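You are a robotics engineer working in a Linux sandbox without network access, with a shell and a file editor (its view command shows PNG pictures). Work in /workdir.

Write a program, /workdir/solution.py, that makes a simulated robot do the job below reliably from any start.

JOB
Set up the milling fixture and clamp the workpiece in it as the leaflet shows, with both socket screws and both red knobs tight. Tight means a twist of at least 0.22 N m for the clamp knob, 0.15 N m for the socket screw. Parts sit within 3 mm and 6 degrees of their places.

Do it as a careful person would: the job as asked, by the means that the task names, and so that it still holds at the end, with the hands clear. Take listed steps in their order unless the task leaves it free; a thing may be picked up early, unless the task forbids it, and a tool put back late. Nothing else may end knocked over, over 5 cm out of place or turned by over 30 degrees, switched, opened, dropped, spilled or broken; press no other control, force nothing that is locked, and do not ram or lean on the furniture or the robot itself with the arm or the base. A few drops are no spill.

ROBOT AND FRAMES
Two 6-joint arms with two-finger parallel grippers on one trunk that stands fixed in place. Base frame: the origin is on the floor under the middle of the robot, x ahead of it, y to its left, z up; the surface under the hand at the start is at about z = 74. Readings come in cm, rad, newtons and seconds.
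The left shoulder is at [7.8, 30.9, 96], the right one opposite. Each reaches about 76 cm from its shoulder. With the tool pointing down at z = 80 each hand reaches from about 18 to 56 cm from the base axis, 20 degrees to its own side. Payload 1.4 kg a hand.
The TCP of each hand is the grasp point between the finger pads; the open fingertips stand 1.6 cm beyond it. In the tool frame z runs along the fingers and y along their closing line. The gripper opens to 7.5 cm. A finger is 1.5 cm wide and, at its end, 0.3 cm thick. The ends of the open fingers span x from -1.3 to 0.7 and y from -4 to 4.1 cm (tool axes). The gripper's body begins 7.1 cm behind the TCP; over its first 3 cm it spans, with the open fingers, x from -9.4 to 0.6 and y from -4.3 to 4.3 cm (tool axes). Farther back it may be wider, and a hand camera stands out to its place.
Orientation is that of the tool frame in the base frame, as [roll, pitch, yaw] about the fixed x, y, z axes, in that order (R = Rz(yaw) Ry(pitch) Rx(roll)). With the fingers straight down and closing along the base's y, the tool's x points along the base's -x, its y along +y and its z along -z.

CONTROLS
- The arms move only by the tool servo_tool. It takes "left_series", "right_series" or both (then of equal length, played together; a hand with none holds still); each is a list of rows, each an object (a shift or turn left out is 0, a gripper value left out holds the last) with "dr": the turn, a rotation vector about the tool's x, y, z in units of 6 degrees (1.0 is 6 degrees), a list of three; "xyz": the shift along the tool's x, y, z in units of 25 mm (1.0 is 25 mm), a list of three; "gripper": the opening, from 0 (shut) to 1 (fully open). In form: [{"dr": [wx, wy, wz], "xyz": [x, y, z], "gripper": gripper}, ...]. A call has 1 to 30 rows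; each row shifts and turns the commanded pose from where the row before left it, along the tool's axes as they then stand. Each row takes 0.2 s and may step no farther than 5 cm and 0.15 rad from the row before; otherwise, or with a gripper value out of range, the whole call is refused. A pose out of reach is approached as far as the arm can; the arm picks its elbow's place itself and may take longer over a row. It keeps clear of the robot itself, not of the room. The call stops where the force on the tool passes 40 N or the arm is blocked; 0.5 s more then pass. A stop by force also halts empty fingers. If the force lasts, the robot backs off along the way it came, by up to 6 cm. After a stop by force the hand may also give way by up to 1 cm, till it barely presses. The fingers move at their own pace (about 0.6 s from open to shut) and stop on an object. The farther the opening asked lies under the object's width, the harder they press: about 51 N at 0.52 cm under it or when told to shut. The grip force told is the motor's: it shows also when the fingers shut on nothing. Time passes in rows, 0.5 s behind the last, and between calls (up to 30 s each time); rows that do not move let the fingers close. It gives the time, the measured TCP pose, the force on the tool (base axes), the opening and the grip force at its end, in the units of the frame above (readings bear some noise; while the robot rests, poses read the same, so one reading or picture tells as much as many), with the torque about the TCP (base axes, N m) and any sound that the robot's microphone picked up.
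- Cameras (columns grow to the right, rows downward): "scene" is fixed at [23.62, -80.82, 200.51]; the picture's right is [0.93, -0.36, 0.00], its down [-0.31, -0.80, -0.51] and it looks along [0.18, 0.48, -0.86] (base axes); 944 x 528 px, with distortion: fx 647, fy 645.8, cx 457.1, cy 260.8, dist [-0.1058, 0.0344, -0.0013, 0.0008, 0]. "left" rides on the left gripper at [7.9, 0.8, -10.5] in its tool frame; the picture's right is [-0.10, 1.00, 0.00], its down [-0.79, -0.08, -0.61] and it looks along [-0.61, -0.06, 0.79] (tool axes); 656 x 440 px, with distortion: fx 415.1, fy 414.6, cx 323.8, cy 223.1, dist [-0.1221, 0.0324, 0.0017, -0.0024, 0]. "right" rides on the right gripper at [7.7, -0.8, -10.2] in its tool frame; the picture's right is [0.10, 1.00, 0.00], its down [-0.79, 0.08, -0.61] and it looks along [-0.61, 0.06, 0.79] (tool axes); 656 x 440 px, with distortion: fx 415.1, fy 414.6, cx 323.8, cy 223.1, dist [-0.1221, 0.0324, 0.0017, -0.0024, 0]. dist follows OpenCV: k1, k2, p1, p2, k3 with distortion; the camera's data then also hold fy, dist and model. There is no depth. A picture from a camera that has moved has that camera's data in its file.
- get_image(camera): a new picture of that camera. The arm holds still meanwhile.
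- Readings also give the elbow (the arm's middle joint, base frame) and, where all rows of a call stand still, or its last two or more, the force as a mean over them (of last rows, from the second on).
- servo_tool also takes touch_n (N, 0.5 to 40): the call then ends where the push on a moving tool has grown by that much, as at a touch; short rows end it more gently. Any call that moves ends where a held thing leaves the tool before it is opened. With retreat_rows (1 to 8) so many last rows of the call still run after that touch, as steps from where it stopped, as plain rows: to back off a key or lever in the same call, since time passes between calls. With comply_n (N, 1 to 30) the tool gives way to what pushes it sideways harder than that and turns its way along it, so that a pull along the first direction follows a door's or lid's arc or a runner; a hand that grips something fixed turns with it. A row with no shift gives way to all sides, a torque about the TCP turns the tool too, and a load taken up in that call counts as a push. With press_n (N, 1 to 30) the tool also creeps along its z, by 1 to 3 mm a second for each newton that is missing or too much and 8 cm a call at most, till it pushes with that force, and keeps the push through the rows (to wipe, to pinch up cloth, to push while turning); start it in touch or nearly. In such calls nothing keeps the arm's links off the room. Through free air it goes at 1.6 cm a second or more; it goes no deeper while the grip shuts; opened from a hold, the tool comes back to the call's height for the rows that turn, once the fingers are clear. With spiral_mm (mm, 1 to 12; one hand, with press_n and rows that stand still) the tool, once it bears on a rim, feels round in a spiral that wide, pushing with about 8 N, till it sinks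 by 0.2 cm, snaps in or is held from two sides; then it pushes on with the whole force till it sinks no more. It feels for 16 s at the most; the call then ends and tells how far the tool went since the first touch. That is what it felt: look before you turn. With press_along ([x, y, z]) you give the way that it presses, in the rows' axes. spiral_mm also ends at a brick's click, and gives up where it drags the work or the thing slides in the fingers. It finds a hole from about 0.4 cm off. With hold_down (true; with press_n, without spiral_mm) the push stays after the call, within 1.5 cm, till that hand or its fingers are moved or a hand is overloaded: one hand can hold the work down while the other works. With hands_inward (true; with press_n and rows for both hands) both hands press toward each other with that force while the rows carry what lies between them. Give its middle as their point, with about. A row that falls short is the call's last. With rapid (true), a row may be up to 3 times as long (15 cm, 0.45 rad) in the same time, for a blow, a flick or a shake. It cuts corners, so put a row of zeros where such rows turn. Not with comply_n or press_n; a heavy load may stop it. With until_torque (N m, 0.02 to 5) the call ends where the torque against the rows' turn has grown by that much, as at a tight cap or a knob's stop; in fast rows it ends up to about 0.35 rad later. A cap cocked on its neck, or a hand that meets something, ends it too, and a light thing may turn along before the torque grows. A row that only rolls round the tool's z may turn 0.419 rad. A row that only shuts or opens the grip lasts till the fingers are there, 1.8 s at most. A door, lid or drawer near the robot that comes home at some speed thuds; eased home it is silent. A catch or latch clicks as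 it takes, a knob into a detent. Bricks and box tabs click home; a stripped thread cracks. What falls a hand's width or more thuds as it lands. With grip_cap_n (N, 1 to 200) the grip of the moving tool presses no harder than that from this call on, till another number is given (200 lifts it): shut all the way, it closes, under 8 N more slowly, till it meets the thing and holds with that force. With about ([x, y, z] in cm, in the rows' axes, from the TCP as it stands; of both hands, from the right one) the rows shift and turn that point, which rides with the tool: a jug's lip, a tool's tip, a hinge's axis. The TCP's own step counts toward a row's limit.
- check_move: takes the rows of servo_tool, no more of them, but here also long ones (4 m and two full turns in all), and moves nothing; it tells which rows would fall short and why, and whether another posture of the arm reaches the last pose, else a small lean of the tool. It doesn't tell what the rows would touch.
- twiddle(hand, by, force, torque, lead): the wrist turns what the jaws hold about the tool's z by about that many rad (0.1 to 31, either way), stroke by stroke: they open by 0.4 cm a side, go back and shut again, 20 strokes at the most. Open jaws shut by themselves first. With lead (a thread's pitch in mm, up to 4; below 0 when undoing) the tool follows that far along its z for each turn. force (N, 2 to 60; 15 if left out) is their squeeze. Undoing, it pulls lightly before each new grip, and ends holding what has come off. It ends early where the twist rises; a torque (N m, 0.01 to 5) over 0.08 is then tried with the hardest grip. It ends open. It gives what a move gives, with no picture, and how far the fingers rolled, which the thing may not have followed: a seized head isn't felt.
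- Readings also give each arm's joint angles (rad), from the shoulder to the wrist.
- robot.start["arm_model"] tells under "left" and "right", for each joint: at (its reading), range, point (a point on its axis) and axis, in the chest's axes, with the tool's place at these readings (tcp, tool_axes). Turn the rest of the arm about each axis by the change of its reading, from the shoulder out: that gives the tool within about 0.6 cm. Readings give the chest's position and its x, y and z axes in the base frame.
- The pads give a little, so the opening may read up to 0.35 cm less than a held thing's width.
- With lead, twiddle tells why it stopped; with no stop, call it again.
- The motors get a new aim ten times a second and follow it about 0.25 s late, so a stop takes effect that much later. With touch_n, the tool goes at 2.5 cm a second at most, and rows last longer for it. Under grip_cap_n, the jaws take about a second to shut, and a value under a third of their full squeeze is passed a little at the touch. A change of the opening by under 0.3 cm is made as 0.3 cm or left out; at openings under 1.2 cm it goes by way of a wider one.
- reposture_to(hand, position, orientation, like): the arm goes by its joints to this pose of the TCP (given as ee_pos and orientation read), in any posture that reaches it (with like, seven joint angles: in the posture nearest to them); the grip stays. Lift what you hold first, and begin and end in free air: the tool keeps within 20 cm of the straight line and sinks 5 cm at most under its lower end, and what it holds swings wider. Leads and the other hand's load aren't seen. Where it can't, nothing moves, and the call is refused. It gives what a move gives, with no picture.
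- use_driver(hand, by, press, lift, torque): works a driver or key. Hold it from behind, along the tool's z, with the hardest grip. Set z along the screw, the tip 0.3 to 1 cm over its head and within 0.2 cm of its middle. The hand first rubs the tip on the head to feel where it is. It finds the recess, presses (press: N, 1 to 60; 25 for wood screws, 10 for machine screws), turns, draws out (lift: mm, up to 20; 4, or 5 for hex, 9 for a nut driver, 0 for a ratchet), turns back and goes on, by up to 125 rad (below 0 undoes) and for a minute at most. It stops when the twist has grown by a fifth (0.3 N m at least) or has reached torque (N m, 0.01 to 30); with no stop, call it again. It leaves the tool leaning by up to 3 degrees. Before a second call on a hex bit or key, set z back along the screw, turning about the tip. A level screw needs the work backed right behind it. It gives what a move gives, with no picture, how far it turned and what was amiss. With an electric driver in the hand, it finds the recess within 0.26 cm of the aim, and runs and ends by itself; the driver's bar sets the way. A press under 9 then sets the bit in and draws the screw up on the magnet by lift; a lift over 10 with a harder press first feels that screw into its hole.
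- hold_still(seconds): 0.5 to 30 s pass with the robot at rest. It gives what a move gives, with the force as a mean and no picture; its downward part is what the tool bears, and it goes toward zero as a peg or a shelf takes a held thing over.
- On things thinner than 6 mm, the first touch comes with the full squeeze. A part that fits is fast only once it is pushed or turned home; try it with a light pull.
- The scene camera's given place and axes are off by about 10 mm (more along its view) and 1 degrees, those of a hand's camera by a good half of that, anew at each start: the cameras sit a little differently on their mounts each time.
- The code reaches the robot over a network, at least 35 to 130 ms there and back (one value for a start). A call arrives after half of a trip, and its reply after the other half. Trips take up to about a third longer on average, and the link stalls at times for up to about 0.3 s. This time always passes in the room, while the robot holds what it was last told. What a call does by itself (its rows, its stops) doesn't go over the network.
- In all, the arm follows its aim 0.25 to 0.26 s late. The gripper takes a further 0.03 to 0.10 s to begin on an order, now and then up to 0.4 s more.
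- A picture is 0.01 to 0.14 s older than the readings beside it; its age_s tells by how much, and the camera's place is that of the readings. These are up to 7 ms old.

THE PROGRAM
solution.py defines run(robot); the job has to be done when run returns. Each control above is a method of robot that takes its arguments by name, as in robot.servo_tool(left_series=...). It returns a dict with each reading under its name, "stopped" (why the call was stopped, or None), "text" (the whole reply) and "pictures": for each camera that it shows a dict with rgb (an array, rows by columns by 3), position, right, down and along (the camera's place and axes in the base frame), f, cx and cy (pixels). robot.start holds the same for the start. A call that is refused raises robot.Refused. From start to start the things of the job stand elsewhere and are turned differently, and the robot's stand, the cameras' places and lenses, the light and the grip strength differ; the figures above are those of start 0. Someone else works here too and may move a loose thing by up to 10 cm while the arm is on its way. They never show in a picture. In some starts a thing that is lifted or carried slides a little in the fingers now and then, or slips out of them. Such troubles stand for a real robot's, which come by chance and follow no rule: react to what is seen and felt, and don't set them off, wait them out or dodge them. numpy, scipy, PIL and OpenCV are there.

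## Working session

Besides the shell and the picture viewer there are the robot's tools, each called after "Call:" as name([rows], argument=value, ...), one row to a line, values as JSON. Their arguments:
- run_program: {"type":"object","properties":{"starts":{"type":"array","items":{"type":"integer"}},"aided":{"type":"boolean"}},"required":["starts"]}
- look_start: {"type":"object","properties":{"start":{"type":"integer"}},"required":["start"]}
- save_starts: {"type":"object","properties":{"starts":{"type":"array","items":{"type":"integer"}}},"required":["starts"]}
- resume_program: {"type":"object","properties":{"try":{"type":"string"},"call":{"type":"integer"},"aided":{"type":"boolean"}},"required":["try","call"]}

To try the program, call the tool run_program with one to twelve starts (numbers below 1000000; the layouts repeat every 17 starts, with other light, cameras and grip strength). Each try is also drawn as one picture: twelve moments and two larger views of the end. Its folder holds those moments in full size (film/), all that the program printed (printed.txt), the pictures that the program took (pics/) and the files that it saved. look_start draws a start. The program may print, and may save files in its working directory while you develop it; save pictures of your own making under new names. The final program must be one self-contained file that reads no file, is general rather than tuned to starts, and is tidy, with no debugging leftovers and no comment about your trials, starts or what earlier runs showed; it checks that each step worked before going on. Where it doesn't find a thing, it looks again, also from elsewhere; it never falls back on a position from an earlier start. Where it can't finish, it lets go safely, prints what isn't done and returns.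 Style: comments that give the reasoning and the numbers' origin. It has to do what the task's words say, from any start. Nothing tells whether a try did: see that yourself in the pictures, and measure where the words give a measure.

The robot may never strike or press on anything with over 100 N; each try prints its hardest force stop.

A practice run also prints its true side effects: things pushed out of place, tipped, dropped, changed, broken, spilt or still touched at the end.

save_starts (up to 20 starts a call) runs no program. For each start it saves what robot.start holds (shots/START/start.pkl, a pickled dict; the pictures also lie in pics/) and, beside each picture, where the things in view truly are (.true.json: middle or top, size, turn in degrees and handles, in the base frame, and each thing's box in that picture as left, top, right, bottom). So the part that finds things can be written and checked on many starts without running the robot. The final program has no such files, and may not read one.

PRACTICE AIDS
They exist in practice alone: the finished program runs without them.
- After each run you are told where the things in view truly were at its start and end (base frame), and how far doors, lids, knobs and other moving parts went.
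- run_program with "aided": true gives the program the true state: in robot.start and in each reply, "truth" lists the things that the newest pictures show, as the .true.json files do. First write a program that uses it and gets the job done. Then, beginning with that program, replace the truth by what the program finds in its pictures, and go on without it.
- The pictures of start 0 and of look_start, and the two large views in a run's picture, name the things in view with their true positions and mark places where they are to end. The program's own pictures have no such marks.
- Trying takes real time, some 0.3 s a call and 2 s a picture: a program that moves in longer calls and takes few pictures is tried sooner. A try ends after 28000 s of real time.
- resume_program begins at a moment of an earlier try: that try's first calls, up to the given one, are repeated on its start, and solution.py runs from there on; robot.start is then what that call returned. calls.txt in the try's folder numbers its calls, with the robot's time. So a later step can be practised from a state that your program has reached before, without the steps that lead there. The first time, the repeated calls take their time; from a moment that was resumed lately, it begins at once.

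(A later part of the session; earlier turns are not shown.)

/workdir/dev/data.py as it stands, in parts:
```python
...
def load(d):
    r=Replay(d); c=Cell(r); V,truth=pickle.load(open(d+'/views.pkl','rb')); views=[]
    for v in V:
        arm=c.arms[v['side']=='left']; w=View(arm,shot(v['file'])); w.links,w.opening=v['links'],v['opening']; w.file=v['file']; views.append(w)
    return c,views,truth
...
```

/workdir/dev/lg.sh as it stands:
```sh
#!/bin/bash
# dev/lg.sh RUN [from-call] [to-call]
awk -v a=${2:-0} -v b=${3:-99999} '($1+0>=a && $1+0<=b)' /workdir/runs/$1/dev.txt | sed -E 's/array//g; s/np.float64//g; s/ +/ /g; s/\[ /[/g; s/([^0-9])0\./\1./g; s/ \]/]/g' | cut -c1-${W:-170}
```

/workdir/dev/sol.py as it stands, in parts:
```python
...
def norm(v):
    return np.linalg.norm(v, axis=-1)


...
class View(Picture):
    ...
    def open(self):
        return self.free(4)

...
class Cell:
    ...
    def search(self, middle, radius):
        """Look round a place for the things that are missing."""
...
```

```bash
cd /workdir; W=150 dev/lg.sh 042_start67 330 1130 | grep -vE "poise|hand " | cut -c1-135 | head -90
```

```text
 335 517 probe [.2 -.13 2.3] [-2.2 .4 4.1] S[.2 -.5 1.6]t3 B[-.1 -1.5 -.]y-5t0
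 340 524 stair 4 [.12 .35 2.25] [-1.3 .3 3.8] S[.1 . 1.6]t3 B[-.1 -1.5 -.]y-5t0
 341 526 stair 0 [.11 .37 2.25] [-1.7 -.6 3.4] S[.1 . 1.6]t4 B[-.1 -1.5 -.]y-5t0
 365 554 probe [.43 -.14 1.78] [-3.6 1.4 3.3] S[.4 -.6 1.6]t2 B[-.1 -1.5 -.]y-5t0
 370 561 stair 4 [.4 -.19 1.81] [-2.6 1. 2.6] S[.4 -.6 1.6]t2 B[-.1 -1.5 -.]y-5t0
 376 569 stair 5 [.25 -.2 1.79] [-3.5 .3 3.2] S[.3 -.6 1.6]t2 B[-.1 -1.5 -.]y-5t0
 391 587 probe [-.31 .53 1.04] [-1.6 -.3 .4] S[-.3 .1 1.1]t1 B[-.1 -1.5 -.]y-5t0
 396 594 stair 4 [-.33 .58 .41] [-1.7 .3 1.4] S[-.3 .1 .4]t1 B[-.1 -1.5 -.]y-5t0
 401 599 stair 2 [.08 . .47] [-1.4 .8 .3] S[.2 -.2 .6]t1 B[-.1 -1.8 -.]y-6t0
 408 607 let go S[-. . -.1]t0 B[-.1 -1.8 -.]y-6t0
 410 609 check .73 [.03 .01] .00 ERR[.03 .01 -.] y70 t0 #18
 413 615 block .84 [-.07 -1.79] 1.00 ERR[.03 . -.08] y84 t0 #19
 413 615 TROUBLE the setting block doesn't stay in its place
 413 615 == ck 413 setting block
 418 628 sight socket screw left fetch lean 48 q [.56 .53 .5] off [-.01 .11 .06] ERR[-.01 .11 .06] y70 t0 #20
 422 636 grip miss [. . .05] opening 1.16
 430 652 laid [-.08 .06 .25 . -. -.]
 440 668 sight setting block left cost 1.7 r0 lean 30 q [.83 .79 .54] off [.02 -.02 -.01] ERR[. -.01 -.01] y84 t0 #22
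 445 678 grip miss [-.06 .02 -.09] opening 5.92
 469 709 probe [.13 -.09 .01] [-.2 1.6 3.7]
 473 712 square [.17 -.1 .] .03
 479 720 square [.12 -.08 .] .21
 489 732 square [.08 -.06 .] .27
 496 742 check .90 [-.15 -.08] .46 ERR[-.05 .02 .] y90 t0 #29
 496 742 == ck 496 socket screw
 502 753 sight socket screw left cost 5.1 r0 lean 33 q [.7 .7 .28] off [-.08 -.14 .13] ERR[4.94 87.12 .23] y160 t81 #30
 510 765 grip miss [-.11 -.13 -.11] opening 1.16
 522 785 probe [-.29 -.08 1.07] [-1.7 .4 .1] S[-.2 -.1 .8]t2 B[-.1 -.1 -.]y1t0
 526 790 stair 3 [-.07 -.03 .33] [-2. .1 .7] S[-. . .1]t2 B[-.1 .2 -.]y-1t0
 532 797 let go S[-. . -.1]t0 B[-.1 .1 -.]y-2t0
 534 799 check .68 [.02 .] .00 ERR[.02 . -.] y67 t0 #33
 538 808 block .86 [-.06 .03] 1.00 ERR[.06 -.06 -.16] y88 t0 #34
 538 808 == ck 538 socket screw
 545 826 sight socket screw right cost 12.0 r0 lean 21 q [.79 .79 .3] off [.17 -.02 .04] ERR[.14 -.18 .14] y160 t81 #35
 550 834 grip miss [.06 -.14 .04] opening 1.16
 573 869 probe [-.28 -.02 .81] [-.9 -.7 .2] S[-.4 -.1 .7]t2 B[-.2 . -.]y-4t0
 575 872 stair 1 [-.15 .07 .4] [-.1 -.1 1.2] S[-.3 . .3]t2 B[-.1 .1 -.]y-3t0
 582 880 let go S[1.2 .3 .]t130 B[-.4 . -.]y-8t0
 584 881 check .12 [-1.16 -.18] .00 ERR[-2.36 -.48 -.1] y-64 t130 #39
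 587 887 check .12 [.21 .4] .00 ERR[-.99 .1 -.1] y-64 t130 #40
 590 892 check .41 [-.34 .17] .00 ERR[-1.54 -.13 -.1] y-64 t130 #41
 616 938 survey 
 619 951 block .83 [-.36 -.05] 1.00 ERR[.02 -.04 -.11] y82 t0 #42
 619 951 == ck 619 catch
 619 951 sweep socket screw left 144 lean 30
 750 1113 TROUBLE the socket screw doesn't catch its thread
 755 1119 block .88 [-.55 .29] 1.00 ERR[.05 .08 -.18] y71 t0 #43
 768 1141 survey screw:.58[7.7 3.2]
 774 1164 sight socket screw left cost 24.2 r1 lean 17 q [.61 .4 .4] off [-.17 .12 .05] ERR[-.11 .08 .15] y-32 t82 #44
 785 1181 grip miss [-.14 -.02 -.17] opening .68
 794 1206 sight socket screw left cost 24.9 r1 lean 18 q [.44 .4 .35] off [-.01 .18 -1.14] ERR[.88 .96 -.99] y-37 t82 #45
 797 1212 sight socket screw left cost 24.9 r1 lean 23 q [.48 .46 .4] off [-.78 -.65 -.08] ERR[.11 .13 .06] y-37 t82 #46
 813 1269 survey 
 956 1484 survey screw:.48[6.7 2.5]
 962 1519 sight socket screw left cost 23.9 r1 lean 18 q [.72 .38 .27] off [-.18 .08 -.07] ERR[-.09 .11 .04] y-37 t82 #47
 966 1527 grip miss [-.03 -.06 .04] opening 2.96
 974 1542 laid [-.16 .06 -.05 -. -.01 .01]
 988 1572 sight socket screw right cost 7.6 r0 lean 33 q [.76 .76 .44] off [.08 -.2 -.03] ERR[.02 .05 .06] y66 t82 #49
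 993 1580 grip miss [.01 .06 .13] opening 1.16
1008 1605 probe [-1.14 .35 1.69] [-1.4 -.1 3.3] S[-1.2 .2 1.6]t0 B[-.9 .4 -.]y-30t0
1009 1607 stair 0 [-1.12 .36 1.7] [-1.5 -1. 3.2] S[-1.2 .2 1.6]t0 B[-.9 .4 -.]y-30t0
1010 1609 stair 0 [-1.11 .36 1.7] [-.5 -.7 2.3] S[-1.2 .2 1.6]t0 B[-.9 .4 -.]y-30t0
1020 1621 probe [-1.07 .4 1.73] [-1.9 -2.4 3.2] S[-1.1 .3 1.6]t4 B[-.9 .4 -.]y-30t0
1027 1630 stair 6 [-1.05 .39 1.73] [-.9 -1.2 3.3] S[-1.2 .3 1.6]t4 B[-.9 .4 -.]y-30t0
1034 1639 stair 6 [-1.08 .4 1.74] [-1.5 -1.2 2.9] S[-1.2 .3 1.6]t4 B[-.9 .4 -.]y-30t0
1051 1659 probe [-1.28 .18 1.72] [-1.4 -1. 2.6] S[-1.3 .1 1.6]t5 B[-.9 .4 -.]y-30t0
1052 1661 stair 0 [-1.25 .18 1.72] [-1.4 -1.6 3.8] S[-1.3 .1 1.6]t5 B[-.9 .4 -.]y-30t0
1059 1670 stair 6 [-1.28 .18 1.72] [-2.1 -.5 4.4] S[-1.3 .1 1.6]t4 B[-.9 .4 -.]y-30t0
1078 1693 probe [-.91 .44 1.71] [-1. -.4 2.1] S[-1. .3 1.6]t3 B[-.9 .4 -.]y-30t0
1079 1695 stair 0 [-.89 .44 1.71] [-1.4 .5 3.1] S[-.9 .3 1.6]t3 B[-.9 .4 -.]y-30t0
1080 1696 stair 0 [-.86 .44 1.7] [-1.8 -.2 2.7] S[-.9 .3 1.6]t3 B[-.9 .4 -.]y-30t0
1087 1706 probe [-1.4 .05 1.71] [-1.2 -1.3 2.9] S[-1.4 . 1.6]t4 B[-.9 .4 -.]y-30t0
1095 1716 stair 7 [-1.46 .15 1.71] [-1.3 -1.7 3.3] S[-1.5 .1 1.6]t4 B[-.9 .4 -.]y-30t0
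1100 1722 stair 4 [-1.48 .16 1.71] [-1.6 -1.5 3.8] S[-1.5 .1 1.6]t4 B[-.9 .4 -.]y-30t0
1102 1725 TROUBLE the socket screw won't go in
1110 1742 laid [-.17 .24 .03 .01 .01 -.]
1118 1754 block .92 [-.83 .38] 1.00 ERR[.07 -.03 -.04] y60 t0 #60
1123 1766 sight socket screw right cost 9.0 r0 lean 27 q [.81 .8 .4] off [.05 .05 .05] ERR[.28 -.31 .13] y152 t82 #61
1127 1772 grip miss [-.01 -.13 .11] opening 1.16
```

```bash
cd /workdir; cat > dev/t50.py <<'EOF'
"""things that moved without being the current target: truth jumps"""
import pickle,sys,glob,re,numpy as np
for d in sorted(sum([glob.glob('runs/'+p) for p in sys.argv[1:]],[])):
    st,log=pickle.load(open(d+'/log.pkl','rb')); n=0
    tr=lambda y:(y.get('truth') or [])
    known=[dict(name=t['name'],c=np.array(t['centre']),tilt=t['tilt'],seen=0) for t in tr(st)]
    tags=[(int(m[1]),m[2]) for l in open(d+'/dev.txt') if (m:=re.search(r'== ck (\d+) (.*)',l))]
    for name,k,y in log:
        if isinstance(y,str): continue
        n+=1; tag=[t for a,t in tags if a<=n][-1:] or ['']
        for t in tr(y):
            c=np.array(t['centre']); own=[x for x in known if x['name']==t['name']]
            x=min(own,key=lambda x:np.linalg.norm(x['c']-c),default=None)
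            if x is None or (len(own)<2 and np.linalg.norm(x['c']-c)>2 and not re.search('block|ball|workp|key',t['name']) and n<150): known.append(dict(name=t['name'],c=c,tilt=t['tilt'],seen=n)); continue
            if np.linalg.norm(x['c']-c)>1 and c[2]<76.3 and x['c'][2]<76.3 and (tag[0].split()[-1:]!=t['name'].split()[-1:] or (abs(t['tilt']-x['tilt'])>45 and x['tilt']<20)): print(d[5:],t['name'],x['seen'],'-',n,x['c'],x['tilt'],'->',c,t['tilt'],'during',tag[0])
            x.update(c=c,tilt=t['tilt'],seen=n)
EOF
python3 dev/t50.py '041_*' '042_*' | cut -c1-150 | head -50
```

```text
041_start55 clamp knob 137 - 138 [ 30.2 -47.4  75.2] 0 -> [ 34.8 -54.9  75.2] 0 during setting block
041_start55 rest button 636 - 637 [ 43.2 -13.8  76. ] 0 -> [40.2 -6.2 76. ] 0 during tooling ball
041_start55 rest button 637 - 637 [40.2 -6.2 76. ] 0 -> [ 43.2 -13.8  76. ] 0 during tooling ball
041_start55 rest button 637 - 638 [ 43.2 -13.8  76. ] 0 -> [40.2 -6.2 76. ] 0 during tooling ball
041_start55 rest button 638 - 638 [40.2 -6.2 76. ] 0 -> [ 43.2 -13.8  76. ] 0 during tooling ball
041_start55 rest button 638 - 639 [ 43.2 -13.8  76. ] 0 -> [40.2 -6.2 76. ] 0 during tooling ball
041_start55 rest button 639 - 639 [40.2 -6.2 76. ] 0 -> [ 43.2 -13.8  76. ] 0 during tooling ball
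041_start55 rest button 639 - 640 [ 43.2 -13.8  76. ] 0 -> [40.2 -6.2 76. ] 0 during tooling ball
041_start55 rest button 640 - 640 [40.2 -6.2 76. ] 0 -> [ 43.2 -13.8  76. ] 0 during tooling ball
041_start55 rest button 640 - 641 [ 43.2 -13.8  76. ] 0 -> [40.2 -6.2 76. ] 0 during tooling ball
041_start55 rest button 641 - 641 [40.2 -6.2 76. ] 0 -> [ 43.2 -13.8  76. ] 0 during tooling ball
041_start55 rest button 641 - 642 [ 43.2 -13.8  76. ] 0 -> [40.2 -6.2 76. ] 0 during tooling ball
041_start55 rest button 642 - 642 [40.2 -6.2 76. ] 0 -> [ 43.2 -13.8  76. ] 0 during tooling ball
041_start55 rest button 642 - 643 [ 43.2 -13.8  76. ] 0 -> [40.2 -6.2 76. ] 0 during tooling ball
041_start55 rest button 643 - 643 [40.2 -6.2 76. ] 0 -> [ 43.2 -13.8  76. ] 0 during tooling ball
041_start55 rest button 643 - 644 [ 43.2 -13.8  76. ] 0 -> [40.2 -6.2 76. ] 0 during tooling ball
041_start55 rest button 644 - 644 [40.2 -6.2 76. ] 0 -> [ 43.2 -13.8  76. ] 0 during tooling ball
041_start55 rest button 644 - 645 [ 43.2 -13.8  76. ] 0 -> [40.2 -6.2 76. ] 0 during tooling ball
041_start55 rest button 645 - 645 [40.2 -6.2 76. ] 0 -> [ 43.2 -13.8  76. ] 0 during tooling ball
041_start55 rest button 645 - 646 [ 43.2 -13.8  76. ] 0 -> [40.2 -6.2 76. ] 0 during tooling ball
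041_start55 rest button 646 - 646 [40.2 -6.2 76. ] 0 -> [ 43.2 -13.8  76. ] 0 during tooling ball
041_start55 rest button 646 - 647 [ 43.2 -13.8  76. ] 0 -> [40.2 -6.2 76. ] 0 during tooling ball
041_start55 rest button 647 - 647 [40.2 -6.2 76. ] 0 -> [ 43.2 -13.8  76. ] 0 during tooling ball
041_start55 rest button 647 - 648 [ 43.2 -13.8  76. ] 0 -> [40.2 -6.2 76. ] 0 during tooling ball
041_start55 rest button 648 - 648 [40.2 -6.2 76. ] 0 -> [ 43.2 -13.8  76. ] 0 during tooling ball
041_start55 rest button 648 - 649 [ 43.2 -13.8  76. ] 0 -> [40.2 -6.2 76. ] 0 during tooling ball
041_start55 rest button 649 - 649 [40.2 -6.2 76. ] 0 -> [ 43.2 -13.8  76. ] 0 during tooling ball
041_start55 rest button 649 - 650 [ 43.2 -13.8  76. ] 0 -> [40.2 -6.2 76. ] 0 during tooling ball
041_start55 rest button 650 - 650 [40.2 -6.2 76. ] 0 -> [ 43.2 -13.8  76. ] 0 during tooling ball
041_start55 rest button 650 - 651 [ 43.2 -13.8  76. ] 0 -> [40.2 -6.2 76. ] 0 during tooling ball
041_start55 rest button 651 - 651 [40.2 -6.2 76. ] 0 -> [ 43.2 -13.8  76. ] 0 during tooling ball
041_start55 rest button 651 - 652 [ 43.2 -13.8  76. ] 0 -> [40.2 -6.2 76. ] 0 during tooling ball
041_start55 rest button 652 - 652 [40.2 -6.2 76. ] 0 -> [ 43.2 -13.8  76. ] 0 during tooling ball
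041_start55 rest button 652 - 653 [ 43.2 -13.8  76. ] 0 -> [40.2 -6.2 76. ] 0 during tooling ball
041_start55 rest button 653 - 653 [40.2 -6.2 76. ] 0 -> [ 43.2 -13.8  76. ] 0 during tooling ball
041_start55 rest button 653 - 654 [ 43.2 -13.8  76. ] 0 -> [40.2 -6.2 76. ] 0 during tooling ball
041_start55 rest button 654 - 654 [40.2 -6.2 76. ] 0 -> [ 43.2 -13.8  76. ] 0 during tooling ball
041_start55 rest button 654 - 655 [ 43.2 -13.8  76. ] 0 -> [40.2 -6.2 76. ] 0 during tooling ball
041_start55 rest button 655 - 655 [40.2 -6.2 76. ] 0 -> [ 43.2 -13.8  76. ] 0 during tooling ball
041_start55 rest button 655 - 656 [ 43.2 -13.8  76. ] 0 -> [40.2 -6.2 76. ] 0 during tooling ball
041_start55 rest button 656 - 656 [40.2 -6.2 76. ] 0 -> [ 43.2 -13.8  76. ] 0 during tooling ball
041_start55 rest button 656 - 657 [ 43.2 -13.8  76. ] 0 -> [40.2 -6.2 76. ] 0 during tooling ball
041_start55 rest button 657 - 657 [40.2 -6.2 76. ] 0 -> [ 43.2 -13.8  76. ] 0 during tooling ball
041_start55 rest button 657 - 658 [ 43.2 -13.8  76. ] 0 -> [40.2 -6.2 76. ] 0 during tooling ball
041_start55 rest button 658 - 658 [40.2 -6.2 76. ] 0 -> [ 43.2 -13.8  76. ] 0 during tooling ball
041_start55 rest button 658 - 659 [ 43.2 -13.8  76. ] 0 -> [40.2 -6.2 76. ] 0 during tooling ball
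041_start55 rest button 659 - 659 [40.2 -6.2 76. ] 0 -> [ 43.2 -13.8  76. ] 0 during tooling ball
041_start55 rest button 659 - 660 [ 43.2 -13.8  76. ] 0 -> [40.2 -6.2 76. ] 0 during tooling ball
041_start55 rest button 660 - 660 [40.2 -6.2 76. ] 0 -> [ 43.2 -13.8  76. ] 0 during tooling ball
041_start55 rest button 660 - 661 [ 43.2 -13.8  76. ] 0 -> [40.2 -6.2 76. ] 0 during tooling ballTraceback (most recent call last):
  File "/workdir/dev/t50.py", line 15, in <module>
    if np.linalg.norm(x['c']-c)>1 and c[2]<76.3 and x['c'][2]<76.3 and (tag[0].split()[-1:]!=t['name'].split()[-1:] or (abs(t['tilt']-x['tilt'])>45 and x['tilt']<20)): print(d[5:],t['name'],x['seen'],'-',n,x['c'],x['tilt'],'->',c,t['tilt'],'during',tag[0])
                                                                                                                                                                        ~~~~~^^^^^^^^^^^^^^^^^^^^^^^^^^^^^^^^^^^^^^^^^^^^^^^^^^^^^^^^^^^^^^^^^^^^^^^^^^^^^^^^^^^
BrokenPipeError: [Errno 32] Broken pipe
```

```bash
cd /workdir && wc -l dev/src/* && cat dev/build.sh && cat dev/src/20_arm.py
```

```text
   111 dev/src/00_head.py
    99 dev/src/10_chain.py
   257 dev/src/20_arm.py
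   176 dev/src/30_view.py
   241 dev/src/40_shapes.py
   146 dev/src/50_calib.py
   238 dev/src/55_fit.py
   136 dev/src/60_find.py
    77 dev/src/70_plan.py
   133 dev/src/72_grips.py
   216 dev/src/75_cell.py
   299 dev/src/78_moves.py
   360 dev/src/80_hands.py
   128 dev/src/85_turn.py
   181 dev/src/90_job.py
  2798 total
#!/bin/bash
cd /workdir; cat dev/src/*.py "$@" > solution.py; cat dev/src/*.py dev/rec.py > dev/sol.py; python3 -m py_compile solution.py
# --------------------------------------------------------------------------- moving an arm
# All poses are in the plate's frame: origin on its top, midway between the two studs.

TABLE = -2.                 # the plate's top lies 2 cm over the table
FULL_OPENING = 7.5
# Friction keeps a joint behind its command (rad), the more the farther the arm hangs out.
DRAG = np.array([6.5, 9, 4, 20, 18, 15]) * 1e-3
DRAG_PER_LEVER = np.array([0, 47, 50, 40, 0, 0]) * 1e-3
SAG_PER_LEVER = np.array([0, 13, 0, 0, 0, 0]) * 1e-3
STIFFNESS = np.array([90, 90, 13])      # N m / rad, of the three pitch joints
# A link stays behind the motor that pushes it: by its gear's play and by a share of the command's lead.
PLAY = np.array([2.3, 0, 0, 0, .7, 0]) * 1e-3
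GIVE = np.array([.13, .055, .017, .042, .11, .09])
EASE = np.array([0, .35, .35, .35, .3, .3])                 # how far across its dead band a resting joint is eased
MOST_TRIM = np.array([20, 20, 20, 35, 30, 30]) * 1e-3
LEAST_STEP = np.array([2.5, 5, 5, 1.5, 1.5, 5]) * 1e-3      # smaller steps aren't worth a try


class Arm:
    """One arm: what it was told, what it reads, and where its hand truly is.

    Joint angles are true ones, unless they are called readings or aims.
    """

    def __init__(self, robot, side):
        start = robot.start
        self.robot, self.side = robot, side
        self.chain = Chain(start["arm_model"][side], np.round(start["chest position"], 1))
        self.out = np.sign(self.chain.base[1])          # +1 on the left, -1 on the right
        # The calibration refines these four; the task gives the table's height as 74 cm.
        self.stand = pose([0, 0, TABLE - 74])
        self.zero, self.flex = np.zeros(6), np.zeros(6)
        self.shift = np.zeros(3)                        # what a close picture showed the calibration to miss here
        self.note(start)
        self.given_eye = self.eye = inv(self.chain.tool(self.reading)) @ camera_pose(start["pictures"][side])
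        self.aim = self.goal = self.reading
        self.way = np.zeros(6)                          # the direction each joint last went
        self.elbow_rests = False                        # whether the last small step has left it eased
        self.trim = np.zeros((2, 6))                    # what the friction model misses here, down and up
        self.unchecked = np.inf                         # rows since the robot's command was last known exactly
        self.held = self.grasp = self.width = None      # the part in the hand, its pose there, its width
        self.failures = []                              # tool poses at which something went wrong
        self.table = None                               # the table's colour in this hand's pictures

    def note(self, reply):
        get = lambda name: reply[f"{self.side}_{name}"]
        R = Rotation.from_euler("xyz", get("orientation")).as_matrix()
        self.reading = self.chain.angles(pose(get("ee_pos"), R))
        self.opening, self.squeeze = get("opening"), get("grasp_force")
        self.force, self.torque = np.array(get("ft_force")), np.array(get("wrist_torque"))
        self.posture = get("joint angles")

    def links(self):
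        lead = self.aim - self.reading
        return self.reading - GIVE * lead - PLAY * np.tanh(lead / .0015)

    def true(self, links):
        return links + self.zero + self.flex * self.chain.levers(links)

    @property
    def q(self):
        return self.true(self.links())

    @property
    def goal(self):
        """Where the last motion was meant to end; kept as readings, to outlast a calibration."""
        return self.true(self.goal_links)

    @goal.setter
    def goal(self, q):
        self.goal_links = q - self.zero - self.flex * self.chain.levers(q - self.zero)

    def tool(self, q=None):
        return shifted(self.stand @ self.chain.tool(self.q if q is None else q), self.shift)

    def angles(self, T):
        return self.chain.angles(inv(self.stand) @ shifted(T, -self.shift))

    def part(self):
        return self.tool() @ self.grasp

    def slack(self, q):
        return self.chain.slack(q - self.zero - self.flex * self.chain.levers(q))

    def command(self, q, way):
        """The aim that brings the joints to q when they arrive in the directions `way`."""
        lever = self.chain.levers(q - self.zero)
        drag = (DRAG + DRAG_PER_LEVER * abs(lever)) * (1 + GIVE) + PLAY
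        aim = q - self.zero - (self.flex + SAG_PER_LEVER) * lever + way * drag + np.where(way > 0, *self.trim[::-1])
        if self.held:
            middle = apply(self.chain.tool(q) @ self.grasp, [self.held.shape.middle])
            out = lambda X: norm((X - self.chain.base)[..., :2])
            aim[..., 1:4] -= (out(middle) - out(self.chain.joints(q)[..., :3, :])) * self.held.shape.grams * 1e-4 / STIFFNESS
        return aim

    def send(self, aims, pace=4.5, opening=None, **options):
        """Run the aims as servo rows of `pace` cm at most; tells whether a stop ended them."""
        path, self.elbow_rests = [self.aim], False
        for aim in np.clip(aims, self.chain.low + .005, self.chain.high - .005):
            for count in itertools.count(1):
                steps = np.linspace(path[-1], aim, count + 1)
                T = self.chain.tool(steps)
                step = gap(T[1:], T[:-1])
                if norm(step[:, :3]).max() < pace and norm(step[:, 3:]).max() < .14:
                    break
            path += list(steps[1:])
        T = self.chain.tool(np.array(path))
        rows = [{"xyz": (d[:3, 3] / 2.5).tolist(), "dr": (rotvec(d[:3, :3]) / rad(6)).tolist()}
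                for d in inv(T[:-1]) @ T[1:]]
        if opening is not None:
            rows[0]["gripper"] = float(np.clip(opening / FULL_OPENING, 0, 1))
        self.unchecked += len(rows)
        for first in range(0, len(rows), 30):
            reply = self.robot.servo_tool(**{self.side + "_series": rows[first:first + 30]}, **options)
            self.note(reply)
            self.aim = path[min(first + 30, len(rows))]
            if reply["stopped"] or "out of reach" in reply["text"] or abs(self.aim - self.reading).max() > .3:
                # The robot has put its command about where the tool is.
                self.aim, self.unchecked = self.reading, np.inf
                self.goal, self.way = self.q, np.zeros(6)
                self.check_hold("left the tool" in reply["text"])
                return True
            self.check_hold()
        return False

    def check_hold(self, gone=False):
        """Shut fingers that have lost their part close farther."""
        if self.held and (gone or self.opening < self.width - .6):
            raise Dropped(f"the {self.held.shape.name} slipped out of the fingers")

    def resync(self):
        """In free air, make the robot's command equal to the one tracked here; row by row they drift apart."""
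        if self.unchecked > 60:
            T = self.chain.tool(self.aim)
            try:
                self.note(self.robot.reposture_to(
                    hand=self.side, position=T[:3, 3].tolist(), like=self.posture,
                    orientation=Rotation.from_matrix(T[:3, :3]).as_euler("xyz").tolist()))
                self.unchecked = 0
            except self.robot.Refused:
                pass

    def follow(self, path, **options):
        """Go through joint angles, each aim ahead of its joint by that joint's friction."""
        aims = []
        for q in path:
            way = np.where(abs(q - self.goal) > 1e-3, np.sign(q - self.goal), self.way)
            if (way != self.way).any():
                aims.append(self.command(self.goal, way))
            aims.append(self.command(q, way))
            self.goal, self.way = q, way
        return self.send(aims, **options)

    def line(self, T, step=1.):
        """Joint angles along the straight way from the present goal to the pose T."""
        start = self.tool(self.goal)
        whole = gap(T, start)
        count = int(max(norm(whole[:3]) / step, norm(whole[3:]) / .1)) + 1
        return self.angles(np.array([nudged(start, whole * k / count) for k in range(1, count + 1)]))

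    def step(self, change, rows=1, learn=True):
        """Move some joints a little from where they are. The others are eased, or they would creep on."""
        moving = abs(change) > LEAST_STEP
        self.way = np.where(moving, np.sign(change), self.way)
        ramp = np.linspace(self.q, self.q + change, rows + 1)[np.r_[rows == 1:rows + 1, rows, rows]]
        eased = np.where(EASE, (1 - EASE) * self.command(self.q, self.way) + EASE * self.command(self.q, -self.way), self.aim)
        if self.elbow_rests and moving.any():       # eased anew at each step, a stretched one would walk away
            eased[2] = self.aim[2]
        before = self.reading
        stopped = self.send(np.where(moving, self.command(ramp, self.way), eased))
        self.elbow_rests = not (moving[2] or stopped)
        if learn and not stopped:
            stuck = (self.reading - before) * self.way < .2 * abs(change)
            short = np.clip((self.aim - self.command(self.q, self.way)) * self.way, np.where(stuck, .004, -.012), .012) * self.way * moving
            self.trim[(self.way > 0).astype(int), np.arange(6)] += short * np.where(short * self.way > 0, .9, .5)
            self.trim = self.trim.clip(-MOST_TRIM, MOST_TRIM)
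        self.goal = self.q
        return stopped

    def slide(self, T, **options):
        """Go slowly and straight to a pose nearby."""
        change = self.angles(T) - self.q
        return self.step(change, int(norm(gap(T, self.tool())[:3]) / .45) + 1, **options)

    def speeds(self, point, q=None):
        """How a point that rides with the hand moves, and how the hand turns, with each joint."""
        return self.chain.jacobian(self.q if q is None else q, apply(inv(self.stand), [point])[0])

    def poise(self, T, point, height, within=.05, yaw=.03):
        """Hover so that the shoulder alone would bring a point of the hand down to where T has it.

        One joint's arc is exact, however much it sticks and slips. The wrist, which takes the
        finest steps, aims that arc; the large joints help only where it would tilt the hand
        by over 1.5 degrees. The aim is to be `within` cm, the heading within `yaw` rad.
        """
        J = self.speeds(point, self.angles(T))
        for lean in rad([0, 2, 4, 6]):      # leaning forward makes up for some missing reach
            target = self.angles(about(point, rot(-lean * J[3:, 1])) @ T)
            if self.slack(target) > .015:
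                break
        else:
            raise NoWay("the arm doesn't reach that far")
        T = self.tool(target)
        own = apply(inv(T), [point])
        rise = np.eye(6)[1] / J[2, 1]
        weights = np.array([1, 1, 1, .4, .4, within / yaw])
        wrist = [1, 3, 4, 5]
        for attempt in range(16):
            landed, over = self.q, apply(self.tool(), own)[0, 2] - point[2]
            for _ in range(3):
                landed = landed - rise * (apply(self.tool(landed), own)[0, 2] - point[2])
            miss = np.r_[apply(self.tool(landed), own)[0] - point, gap(self.tool(landed), T)[3:]]
            change = np.zeros(6)
            change[wrist] = np.linalg.lstsq(weights[:, None] * J[:, wrist], -weights * miss, rcond=None)[0]
            ease = 1 + max(attempt - 4, 0) * .15
            DEV['poise'] = (attempt, miss[:2].round(2), (miss[3:] * 57).round(1), round(over, 2))
            if norm((miss + J @ change)[3:]) > .026 * ease or over > height + 1:
                change = (target + rise * (height + .2) - self.q) * .9
            elif norm(miss[:2]) > within * ease or abs(miss[5]) > yaw * ease:
                change[1] = 0
                change *= .85
                if over + J[2] @ change < height / 2:
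                    change = rise * (height - over - J[2] @ change)
            else:
                return
            if self.step(change):
                raise Trouble("the hand met something on its way")
        if norm(miss[:2]) > within + .4:
            raise Trouble("the hand doesn't settle over its aim")

    def lower(self, point, z):
        """Bring a point that rides with the hand down to the height z, by the shoulder alone."""
        self.step(np.eye(6)[1] * (z - point[2]) / self.speeds(point)[2, 1], int(abs(z - point[2]) / .3) + 1, False)

    def wiggle(self, size):
        """Swing the two soft wrist joints once round a circle of `size` rad, and come back."""
        aim, angle = self.aim, np.arange(1, 11) * np.pi / 4
        aims = np.tile(aim - self.way * DRAG * [0, 0, 0, 1, 1, 0], (10, 1))
        aims[:, 3:5] += size * np.c_[np.cos(angle), 1.3 * np.sin(angle)]
        return self.send(np.vstack([aims, aim, aim]))

    def grip(self, opening, force=200):
        """Move the fingers to an opening (cm), pressing with `force` N at most."""
        reply = self.robot.servo_tool(
            **{self.side + "_series": [{"gripper": float(np.clip(opening / FULL_OPENING, 0, 1))}]},
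            grip_cap_n=force)
        self.note(reply)
        return self.opening

    def look(self):
        """A picture, once the soft joints have come to rest: it is older than its readings."""
        self.note(self.robot.hold_still(seconds=.9))
        shot = self.robot.get_image(camera=self.side)["pictures"][self.side]
        self.reading = self.chain.angles(camera_pose(shot) @ inv(self.given_eye))
        return View(self, shot)
```

```bash
cd /workdir && cat dev/src/80_hands.py
```

```text
# --------------------------------------------------------------------------- taking and placing parts

def nearest_twin(shape, T, like):
    """Of the poses that look like T, the one that is turned least from `like`."""
    if shape.folds and not (shape is KNOB and T[2, 3] > 4):     # on its stud a knob may be turned anyhow
        copies = twins(shape, T)
        return copies[(copies[:, :3, :3] * like[:3, :3]).sum((1, 2)).argmax()]
    axis = np.cross(like[:3, 2], T[:3, 2])
    return pose(T[:3, 3], rot(unit(axis) * np.arctan2(norm(axis), like[:3, 2] @ T[:3, 2])) @ like[:3, :3])


def levelled(thing):
    """The thing's pose, turned about its middle into the nearest way in which it can rest."""
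    R = thing.T[:3, :3]
    if thing.shape.folds:
        up = max((rest[2] for rest in thing.shape.rests), key=lambda up: up @ R[2])
    else:
        height = min((rest[2, 2] for rest in thing.shape.rests), key=lambda z: abs(z - R[2, 2]))
        up = np.r_[unit(R[2, :2]) * np.sqrt(max(1 - height ** 2, 0)), height]
    axis = np.cross(R @ up, EZ)
    return about(thing.middle, rot(unit(axis) * np.arcsin(min(norm(axis), 1)))) @ thing.T


def at_height(view, thing, z):
    """A fitted thing's pose, levelled and moved along the line of sight till its underside is at z.

    Under 20 degrees, the line of sight is too flat to go by.
    """
    sight, up = unit(thing.middle - view.camera[:3, 3]), z + thing.shape.middle[2] - thing.middle[2]
    return shifted(levelled(thing), level(sight[:2] * up * sight[2] / max(sight[2] ** 2, .12), up))


def block_hole(block, seat):
    """The block's hole that belongs to a screw's seat, as the block lies."""
    holes = apply(block.T, level(np.array(BLOCK.holes)[:, :2]))
    return holes[norm(holes - seat.T[:3, 3]).argmin(), :2]


def believable(shape):
    """The least quality of a true fit; bare steel shows poorly."""
    return .33 if shape.colour == "steel" else .45


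class Hands(Cell):
    """Takes loose parts and puts them down or into their seats."""

    def __init__(self, robot):
        super().__init__(robot)
        self.marks = list(self.studs)       # the things whose places are exact

    def others(self, thing):
        return [other for other in self.things if other is not thing]

    def register(self, view, near, guide=None):
        """Mend a view on the fixed things or, if it is given, on a loose guide alone."""
        marks = [guide] if guide else self.marks
        return register(view, marks, [other for other in self.others(self.plate) if other not in marks], near, not guide)

    def sight(self, view, thing):
        """The quality and the best fit of a loose thing in a close view."""
        if self.plate.distance(thing.middle[None])[0] < 5:
            self.register(view, thing.middle)
        others = self.others(thing)
        fits = recognise(view, thing, 2, support(thing.middle, others), others)
        LOG('sight', thing.shape.name, view.arm.side, DEV['plan'], f'lean {np.degrees(np.arccos(-view.tool[2,2])):.0f}', 'q', np.array([f[0] for f in fits[:3]]), 'off', fits[0][1].middle - thing.middle, view=view, things=[fits[0][1]])
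        return fits[0]

    def reach_down(self, arm, T):
        """From over a grip's pose, bring the open fingers down round the part."""
        tips = apply(T, [[0, 0, 1.3]])[0]
        now = lambda: apply(arm.tool(), [[0, 0, 1.3]])[0]
        over = shifted(T, EZ * (now()[2] - tips[2] - .4))
        for _ in range(3):
            if norm(gap(over, arm.tool())[:2]) > .25:
                arm.slide(over)
        arm.slide(shifted(T, .8 * EZ))
        arm.poise(T, tips, .6, .11, .05)
        for _ in range(3):
            if now()[2] > tips[2] + .12:
                arm.lower(now(), tips[2] - .05)

    def find_again(self, move):
        """Look at a move's thing from over its grip; gives the grip's pose, or None if the plan no longer holds."""
        arm, thing, shape = move.arm, move.thing, move.thing.shape
        over = shifted(move.start @ move.grip, hover(shape, thing.T) * EZ)
        self.approach(arm, over)
        quality, seen = self.sight(arm.look(), thing)
        if quality < believable(shape):     # from so near, much of it may be out of the picture
            quality, seen = self.sight(self.close_look(thing.middle, min(shape.radius, 5)), thing)
            if quality < believable(shape):
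                self.ghosts.append(thing)
                self.look_for(thing)
                return None
            self.approach(arm, over)
        planned, thing.T = thing.T, levelled(seen)
        start = nearest_twin(shape, thing.T, planned) @ inv(planned) @ move.start
        off, T = gap(start, move.start), start @ move.grip
        if norm(off[:3]) < 1 and norm(off[3:]) < .2 and arm.slack(arm.angles(T)) > .015:
            return T
        arm.failures.append(move.start @ move.grip)     # so that it isn't always seen from this side
        return None

    def take(self, move):
        """Pick a move's thing up; tells whether the hand has it."""
        arm = move.arm
        arm.grip(move.width + move.gape)
        if (T := self.find_again(move)) is None:
            return False
        self.reach_down(arm, T)
        miss = gap(inv(T) @ arm.tool(), np.eye(4))
        arm.grip(0)
        LOG('  grip miss', miss[:3], 'opening', arm.opening)
        if not move.width - .5 < arm.opening < move.width + .45:
            arm.failures.append(T)
            arm.grip(max(arm.opening, move.width) + .5)
            arm.grip(move.width + move.gape)
            self.rise(arm, hover(move.thing.shape, move.start))
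            return False
        arm.held, arm.width = move.thing, move.width
        arm.grasp = inv(nudged(np.eye(4), miss * [1, 0, 1, 0, 1, 0])) @ inv(move.grip)
        self.rise(arm, 3.5)
        return True

    def shove(self, move):
        """Slide a move's thing over the table, and see where it has got to."""
        arm, thing = move.arm, move.thing
        arm.grip(move.width)
        if (T := self.find_again(move)) is None:
            return
        self.slid_from.append(thing.T)
        self.reach_down(arm, shifted(T, .3 * EZ))
        low = shifted(T, -move.press * EZ)
        if move.press:
            arm.lower(arm.tool()[:3, 3], low[2, 3])
        LOG('  pressed', gap(arm.tool(), T)[:3], arm.force)
        arm.goal = arm.angles(low)
        arm.follow(arm.line(shifted(low, move.stroke + unit(move.stroke) * move.press / 2), .5))
        LOG('  slid', move.stroke, gap(arm.tool(), T)[:3], arm.force, 'want', move.end[:2, 3], np.degrees(gap(move.end, move.start)[5]))
        thing.T = move.end
        self.rise(arm, 4)
        quality, seen = self.sight(arm.look(), thing)
        if quality > believable(thing.shape) and thing.shape.radius < 3:
            thing.T = levelled(seen)
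        else:
            self.look_for(thing)

    def rise(self, arm, height):
        arm.goal = arm.q
        path = arm.line(shifted(arm.tool(), height * EZ), .6)
        if arm.slack(path).min() < .02:
            path = arm.chain.raised(arm.goal, np.linspace(0, height, 5)[1:])
        arm.follow(path)
        arm.resync()

    def inspect(self, arm, seat=None, guide=None, least=0.):
        """Look at the part in the hand and, over a seat, at the plate. Tips under `least` rad are passed over."""
        view, thing = arm.look(), arm.held
        thing.T = view.tool @ arm.grasp
        share, grasp = fit_in_hand(view, thing.shape, arm.grasp, in_front(view, thing, self.things))
        change = gap(grasp, arm.grasp) * [1, 1, 1, 57, 57, 57]
        if share > .4 and norm(gap(grasp, arm.grasp)[3:]) >= least:
            arm.grasp = grasp
        thing.T = view.tool @ arm.grasp
        fit = self.register(view, seat.at(seat.entry)[:3, 3], guide) if seat else (0, 0)
        thing.T = view.tool @ arm.grasp
        LOG(f'  hand {share:.2f}', change[[0, 2, 4]], f'reg {fit[0]} {fit[1]:.2f}', arm.shift, 'at', thing.T[:3, 3] - seat.at(seat.entry)[:3, 3] if seat else '', view=view, things=[thing] + ([guide] if guide else self.marks if seat else []))
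        return view

    def let_go(self, arm, height):
        """Open as wide as there is room for, so that the rising fingers don't brush the part."""
        thing, arm.held = arm.held, None
        arm.step(np.zeros(6))
        tool, things = shifted(arm.tool(), .3 * EZ)[None], self.obstacles(arm, [thing])
        gapes = [gape for gape in (2.2, 1.4) if cramp(arm, tool, hand_balls(min(arm.width + gape, FULL_OPENING)), things)[0] < 2]
        arm.grip(arm.width + .3)        # a part that is let go at once, under strain, jumps
        arm.grip(arm.width + max(gapes, default=LEAVE_GAPE))
        self.rise(arm, height)

    def lay_down(self, move):
        arm, thing = move.arm, move.thing
        self.approach(arm, shifted(move.end @ inv(arm.grasp), 1.3 * EZ))
        self.inspect(arm)
        end = nearest_twin(thing.shape, move.end, thing.T)
        arm.poise(end @ inv(arm.grasp), end[:3, 3], .8, .3, .1)
        arm.lower(arm.part()[:3, 3], end[2, 3] - .4)
        thing.T = arm.part()
        LOG('  laid', gap(thing.T, end))
        thing.T = shifted(levelled(thing), EZ * (end[2, 3] - thing.T[2, 3]))
        self.let_go(arm, hover(thing.shape, thing.T))

    def line_up(self, arm, seat, place, guide):
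        """Poise the held part over a place; it is looked at again if it had far to go."""
        # The arc slants. A screw takes it half and half, or it would drag the loose block along.
        # The camera may look along a screw and misjudge its height, so it hovers higher.
        depth, height = (.25, 1.5) if seat.shape is SCREW else (.1, .8)
        for _ in range(3):
            self.inspect(arm, seat, guide)
            before = arm.part()
            entry = nearest_twin(seat.shape, pose(level(place, seat.entry - depth), seat.T[:3, :3]), before)
            arm.poise(entry @ inv(arm.grasp), entry[:3, 3], height, yaw=.012 if seat.shape.folds in (1, 2) else .05)
            LOG('  poise', *DEV['poise'])
            moved = gap(arm.part(), before)
            if norm(moved[:2]) < .8 and norm(moved[3:]) < .07:
                return

    def sink(self, arm, seat):
        """Lower the poised part into its guide; tells whether it is down."""
        height = lambda: arm.part()[2, 3]
        inside = lambda: height() < max(seat.entry - .35, seat.release + .2)
        arm.lower(arm.part()[:3, 3], max(seat.entry - .7, seat.aim))
        # On a rim, the part is rubbed round till it finds its way; so it is where it jams.
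        for size in (.03, .045):
            LOG('  probe', arm.part()[:3, 3] - seat.at(seat.entry)[:3, 3], arm.force)
            if inside():
                break
            arm.wiggle(size)
        if not inside():
            return False
        if height() > seat.release + .15:
            arm.slide(shifted(arm.tool(), EZ * (seat.aim - height())), learn=False)
            for size in (.04, .07):
                LOG('  down', arm.part()[:3, 3] - seat.at(seat.release)[:3, 3], arm.force)
                if height() < seat.release + .3:
                    break
                arm.step(np.zeros(6))       # pressed hard, it would not stir
                arm.wiggle(size)
                arm.slide(shifted(arm.tool(), EZ * (seat.aim - height())), learn=False)
        # A part that slides up between the fingers feels the same as one that goes in.
        self.inspect(arm)
        return (height() < max(seat.entry - min(1, (seat.entry - seat.release) / 2), seat.release + .45)
                and (seat.shape is BLOCK or norm((arm.part() - seat.T)[:2, 3]) < .55))

    def sink_screw(self, arm, seat, place):
        """Let the poised screw down into the block's hole at `place`; tells whether it may drop from there.

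        It is never pressed: it would tip in the fingers, and the loose block with it. So it goes
        down by stairs, the wrist taking back the slant of each.
        """
        tip = lambda: arm.part()[:3, 3]

        def stair(place):
            aim = level(place, max(tip()[2] - .25, seat.release))
            arm.poise(shifted(arm.tool(), aim - tip()), aim, 0, .08, .2)
            arm.lower(tip(), max(tip()[2] - .6, seat.release))
            LOG('  stair', DEV['poise'][0], tip() - level(seat.T[:2, 3]), arm.force, BOTH(seat))

        arm.lower(tip(), seat.entry - .5)
        LOG('  probe', tip() - level(seat.T[:2, 3]), arm.force, BOTH(seat))
        heights = [np.inf, np.inf, tip()[2]]
        while heights[-1] > seat.release + .3:
            if heights[-1] > heights[-3] - .2:
                # It stands on the block's top, which tells how far it truly sticks out of the fingers.
                arm.grasp = arm.grasp @ pose(EZ * np.clip(seat.entry - tip()[2], -.5, .5))
                return False
            stair(place)
            heights.append(tip()[2])
        for _ in range(3):      # deep in the block, it can draw that to its place
            self.inspect(arm, seat, least=.12)      # with the shank hidden, its fit is 4 degrees unsure
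            if norm((tip() - seat.T[:3, 3])[:2]) < .17 or tip()[2] > seat.entry - .5:
                break
            stair(seat.T[:2, 3])
        return arm.part()[2, 2] > .97 and tip()[2] < seat.entry - .7

    def square_up(self, arm, seat):
        """Nothing guides the block. But once it stands on the plate, a picture tells its place exactly."""
        for _ in range(3):
            view, block = self.inspect(arm, seat), arm.held
            block.T = shifted(block.T, (at_height(view, block, 0) - levelled(block))[:3, 3])
            arm.grasp, goal = inv(view.tool) @ block.T, nearest_twin(BLOCK, seat.T, block.T)
            off = gap(block.T, goal)
            LOG('  square', off[:3], np.degrees(off[5]))
            if norm(off[:2]) < .11 and abs(off[5]) < rad(1.7):
                return
            self.rise(arm, 1)
            arm.poise(goal @ inv(arm.grasp), goal[:3, 3], .8, yaw=.012)
            arm.lower(arm.part()[:3, 3], seat.aim)

    def insert(self, move, guide):
        """Bring the held part down into its seat and let it go; a screw goes through the block, its `guide`."""
        arm, thing, seat = move.arm, move.thing, move.seat
        place = block_hole(guide, seat) if guide else seat.T[:2, 3]
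        over = seat.entry + (2 if seat.shape is SCREW else 1.4)
        self.approach(arm, shifted(move.end, level(place, over) - move.end[:3, 3]) @ inv(arm.grasp))
        for offset in (0, 0, .25, -.25, .45):       # cm along the line of sight, which the camera judges worst
            aim = place + offset * unit((arm.tool() @ arm.eye)[:2, 3] - place)
            self.line_up(arm, seat, aim, guide)
            if self.sink_screw(arm, seat, aim) if guide else self.sink(arm, seat):
                break
            self.rise(arm, max(over - .3 - arm.part()[2, 3], .5))
        else:
            raise Trouble(f"the {thing.shape.name} won't go in")
        if seat.shape is BLOCK:
            self.square_up(arm, seat)
        thing.T = nearest_twin(thing.shape, seat.at(seat.start), arm.part())
        self.let_go(arm, seat.entry - seat.release + 2)
        if guide: LOG('  let go', BOTH(seat))

    def put_aside(self, arm):
        """Lay the held part on the table, wherever its grip allows."""
        move = Move(arm.held, arm.part(), arm, inv(arm.grasp), arm.width, None)
        for _, move.end in landings(self, move)[:100:10]:
            try:
                return self.lay_down(move)
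            except Dropped:
                raise
            except Trouble:
                if not arm.held:
                    return
        raise Trouble(f"there is nowhere to put the {move.thing.shape.name}")

    def is_seated(self, seat, thing, felt=True):
        """Whether pictures show the thing in its seat: one from where the hand is, in doubt two more.

        It is fitted at the seat's height, so one that stands too high shows as shifted. A guided
        part is either in its guide or far off; the block has only the pictures to go by. What
        wasn't `felt` to go in is seen aslant only: from above, an empty hole looks much like it.
        """
        shape, others, T, recognised = thing.shape, self.others(thing), thing.T, False
        for elevation in (1.4, 1.3, 1.2) if shape is BLOCK else (None, 1., .7) if felt else (1., .7):
            view = self.close_look(thing.middle, min(shape.radius, 4), elevation) if elevation else self.working.look()
            self.register(view, thing.middle)
            quality, seen = recognise(view, Thing(shape, T), 0, (), others)[0]
            seen.T = at_height(view, seen, T[2, 3])
            off = gap(nearest_twin(shape, seen.T, T), T)
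            LOG('  check', quality, off[:2], np.degrees(off[5]), view=view, things=[seen])
            if quality > believable(shape):
                thing.T = seen.T if shape in (BLOCK, STRAP) else T
                if norm(off[:2]) < (.25 if shape is BLOCK else .45) and (abs(off[5]) < rad(3.5) or shape.folds not in (1, 2)):
                    return True
                thing.T, recognised = seen.T, True
        if recognised or not felt or shape.colour not in ("steel", "black"):
            return False
        # If pictures show it nowhere else either, it is merely hard to see.
        found = [other for other in self.look_for(thing) if other.shape is shape]
        if all(norm(other.middle - thing.middle) < 1.5 for other in found):
            self.things = [other for other in self.things if other not in found] + [thing]
            return True
        return False

    def locate_block(self, block):
        """See where the block lies on the plate, as work on a screw may push it; tells whether it lies there at all."""
        for elevation in (1.4, 1.2):
            view = self.close_look(block.middle, 4, elevation)
            self.register(view, block.middle)
            quality, seen = recognise(view, block, 2, [0], self.others(block))[0]
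            LOG('  block', quality, seen.T[:2, 3] - TAPPED_HOLES.mean(0), seen.T[2, 2], view=view, things=[seen])
            if quality > believable(BLOCK) and seen.T[2, 2] > .9:
                block.T = at_height(view, seen, 0)
                return True
        self.look_for(block)
        return False

    def look_for(self, thing):
        """Forget a thing that isn't where it was, and search as far as it may have been moved or have rolled."""
        self.things.remove(thing)
        known = len(self.things)
        self.search(thing.middle, 12)
        return self.things[known:]
```

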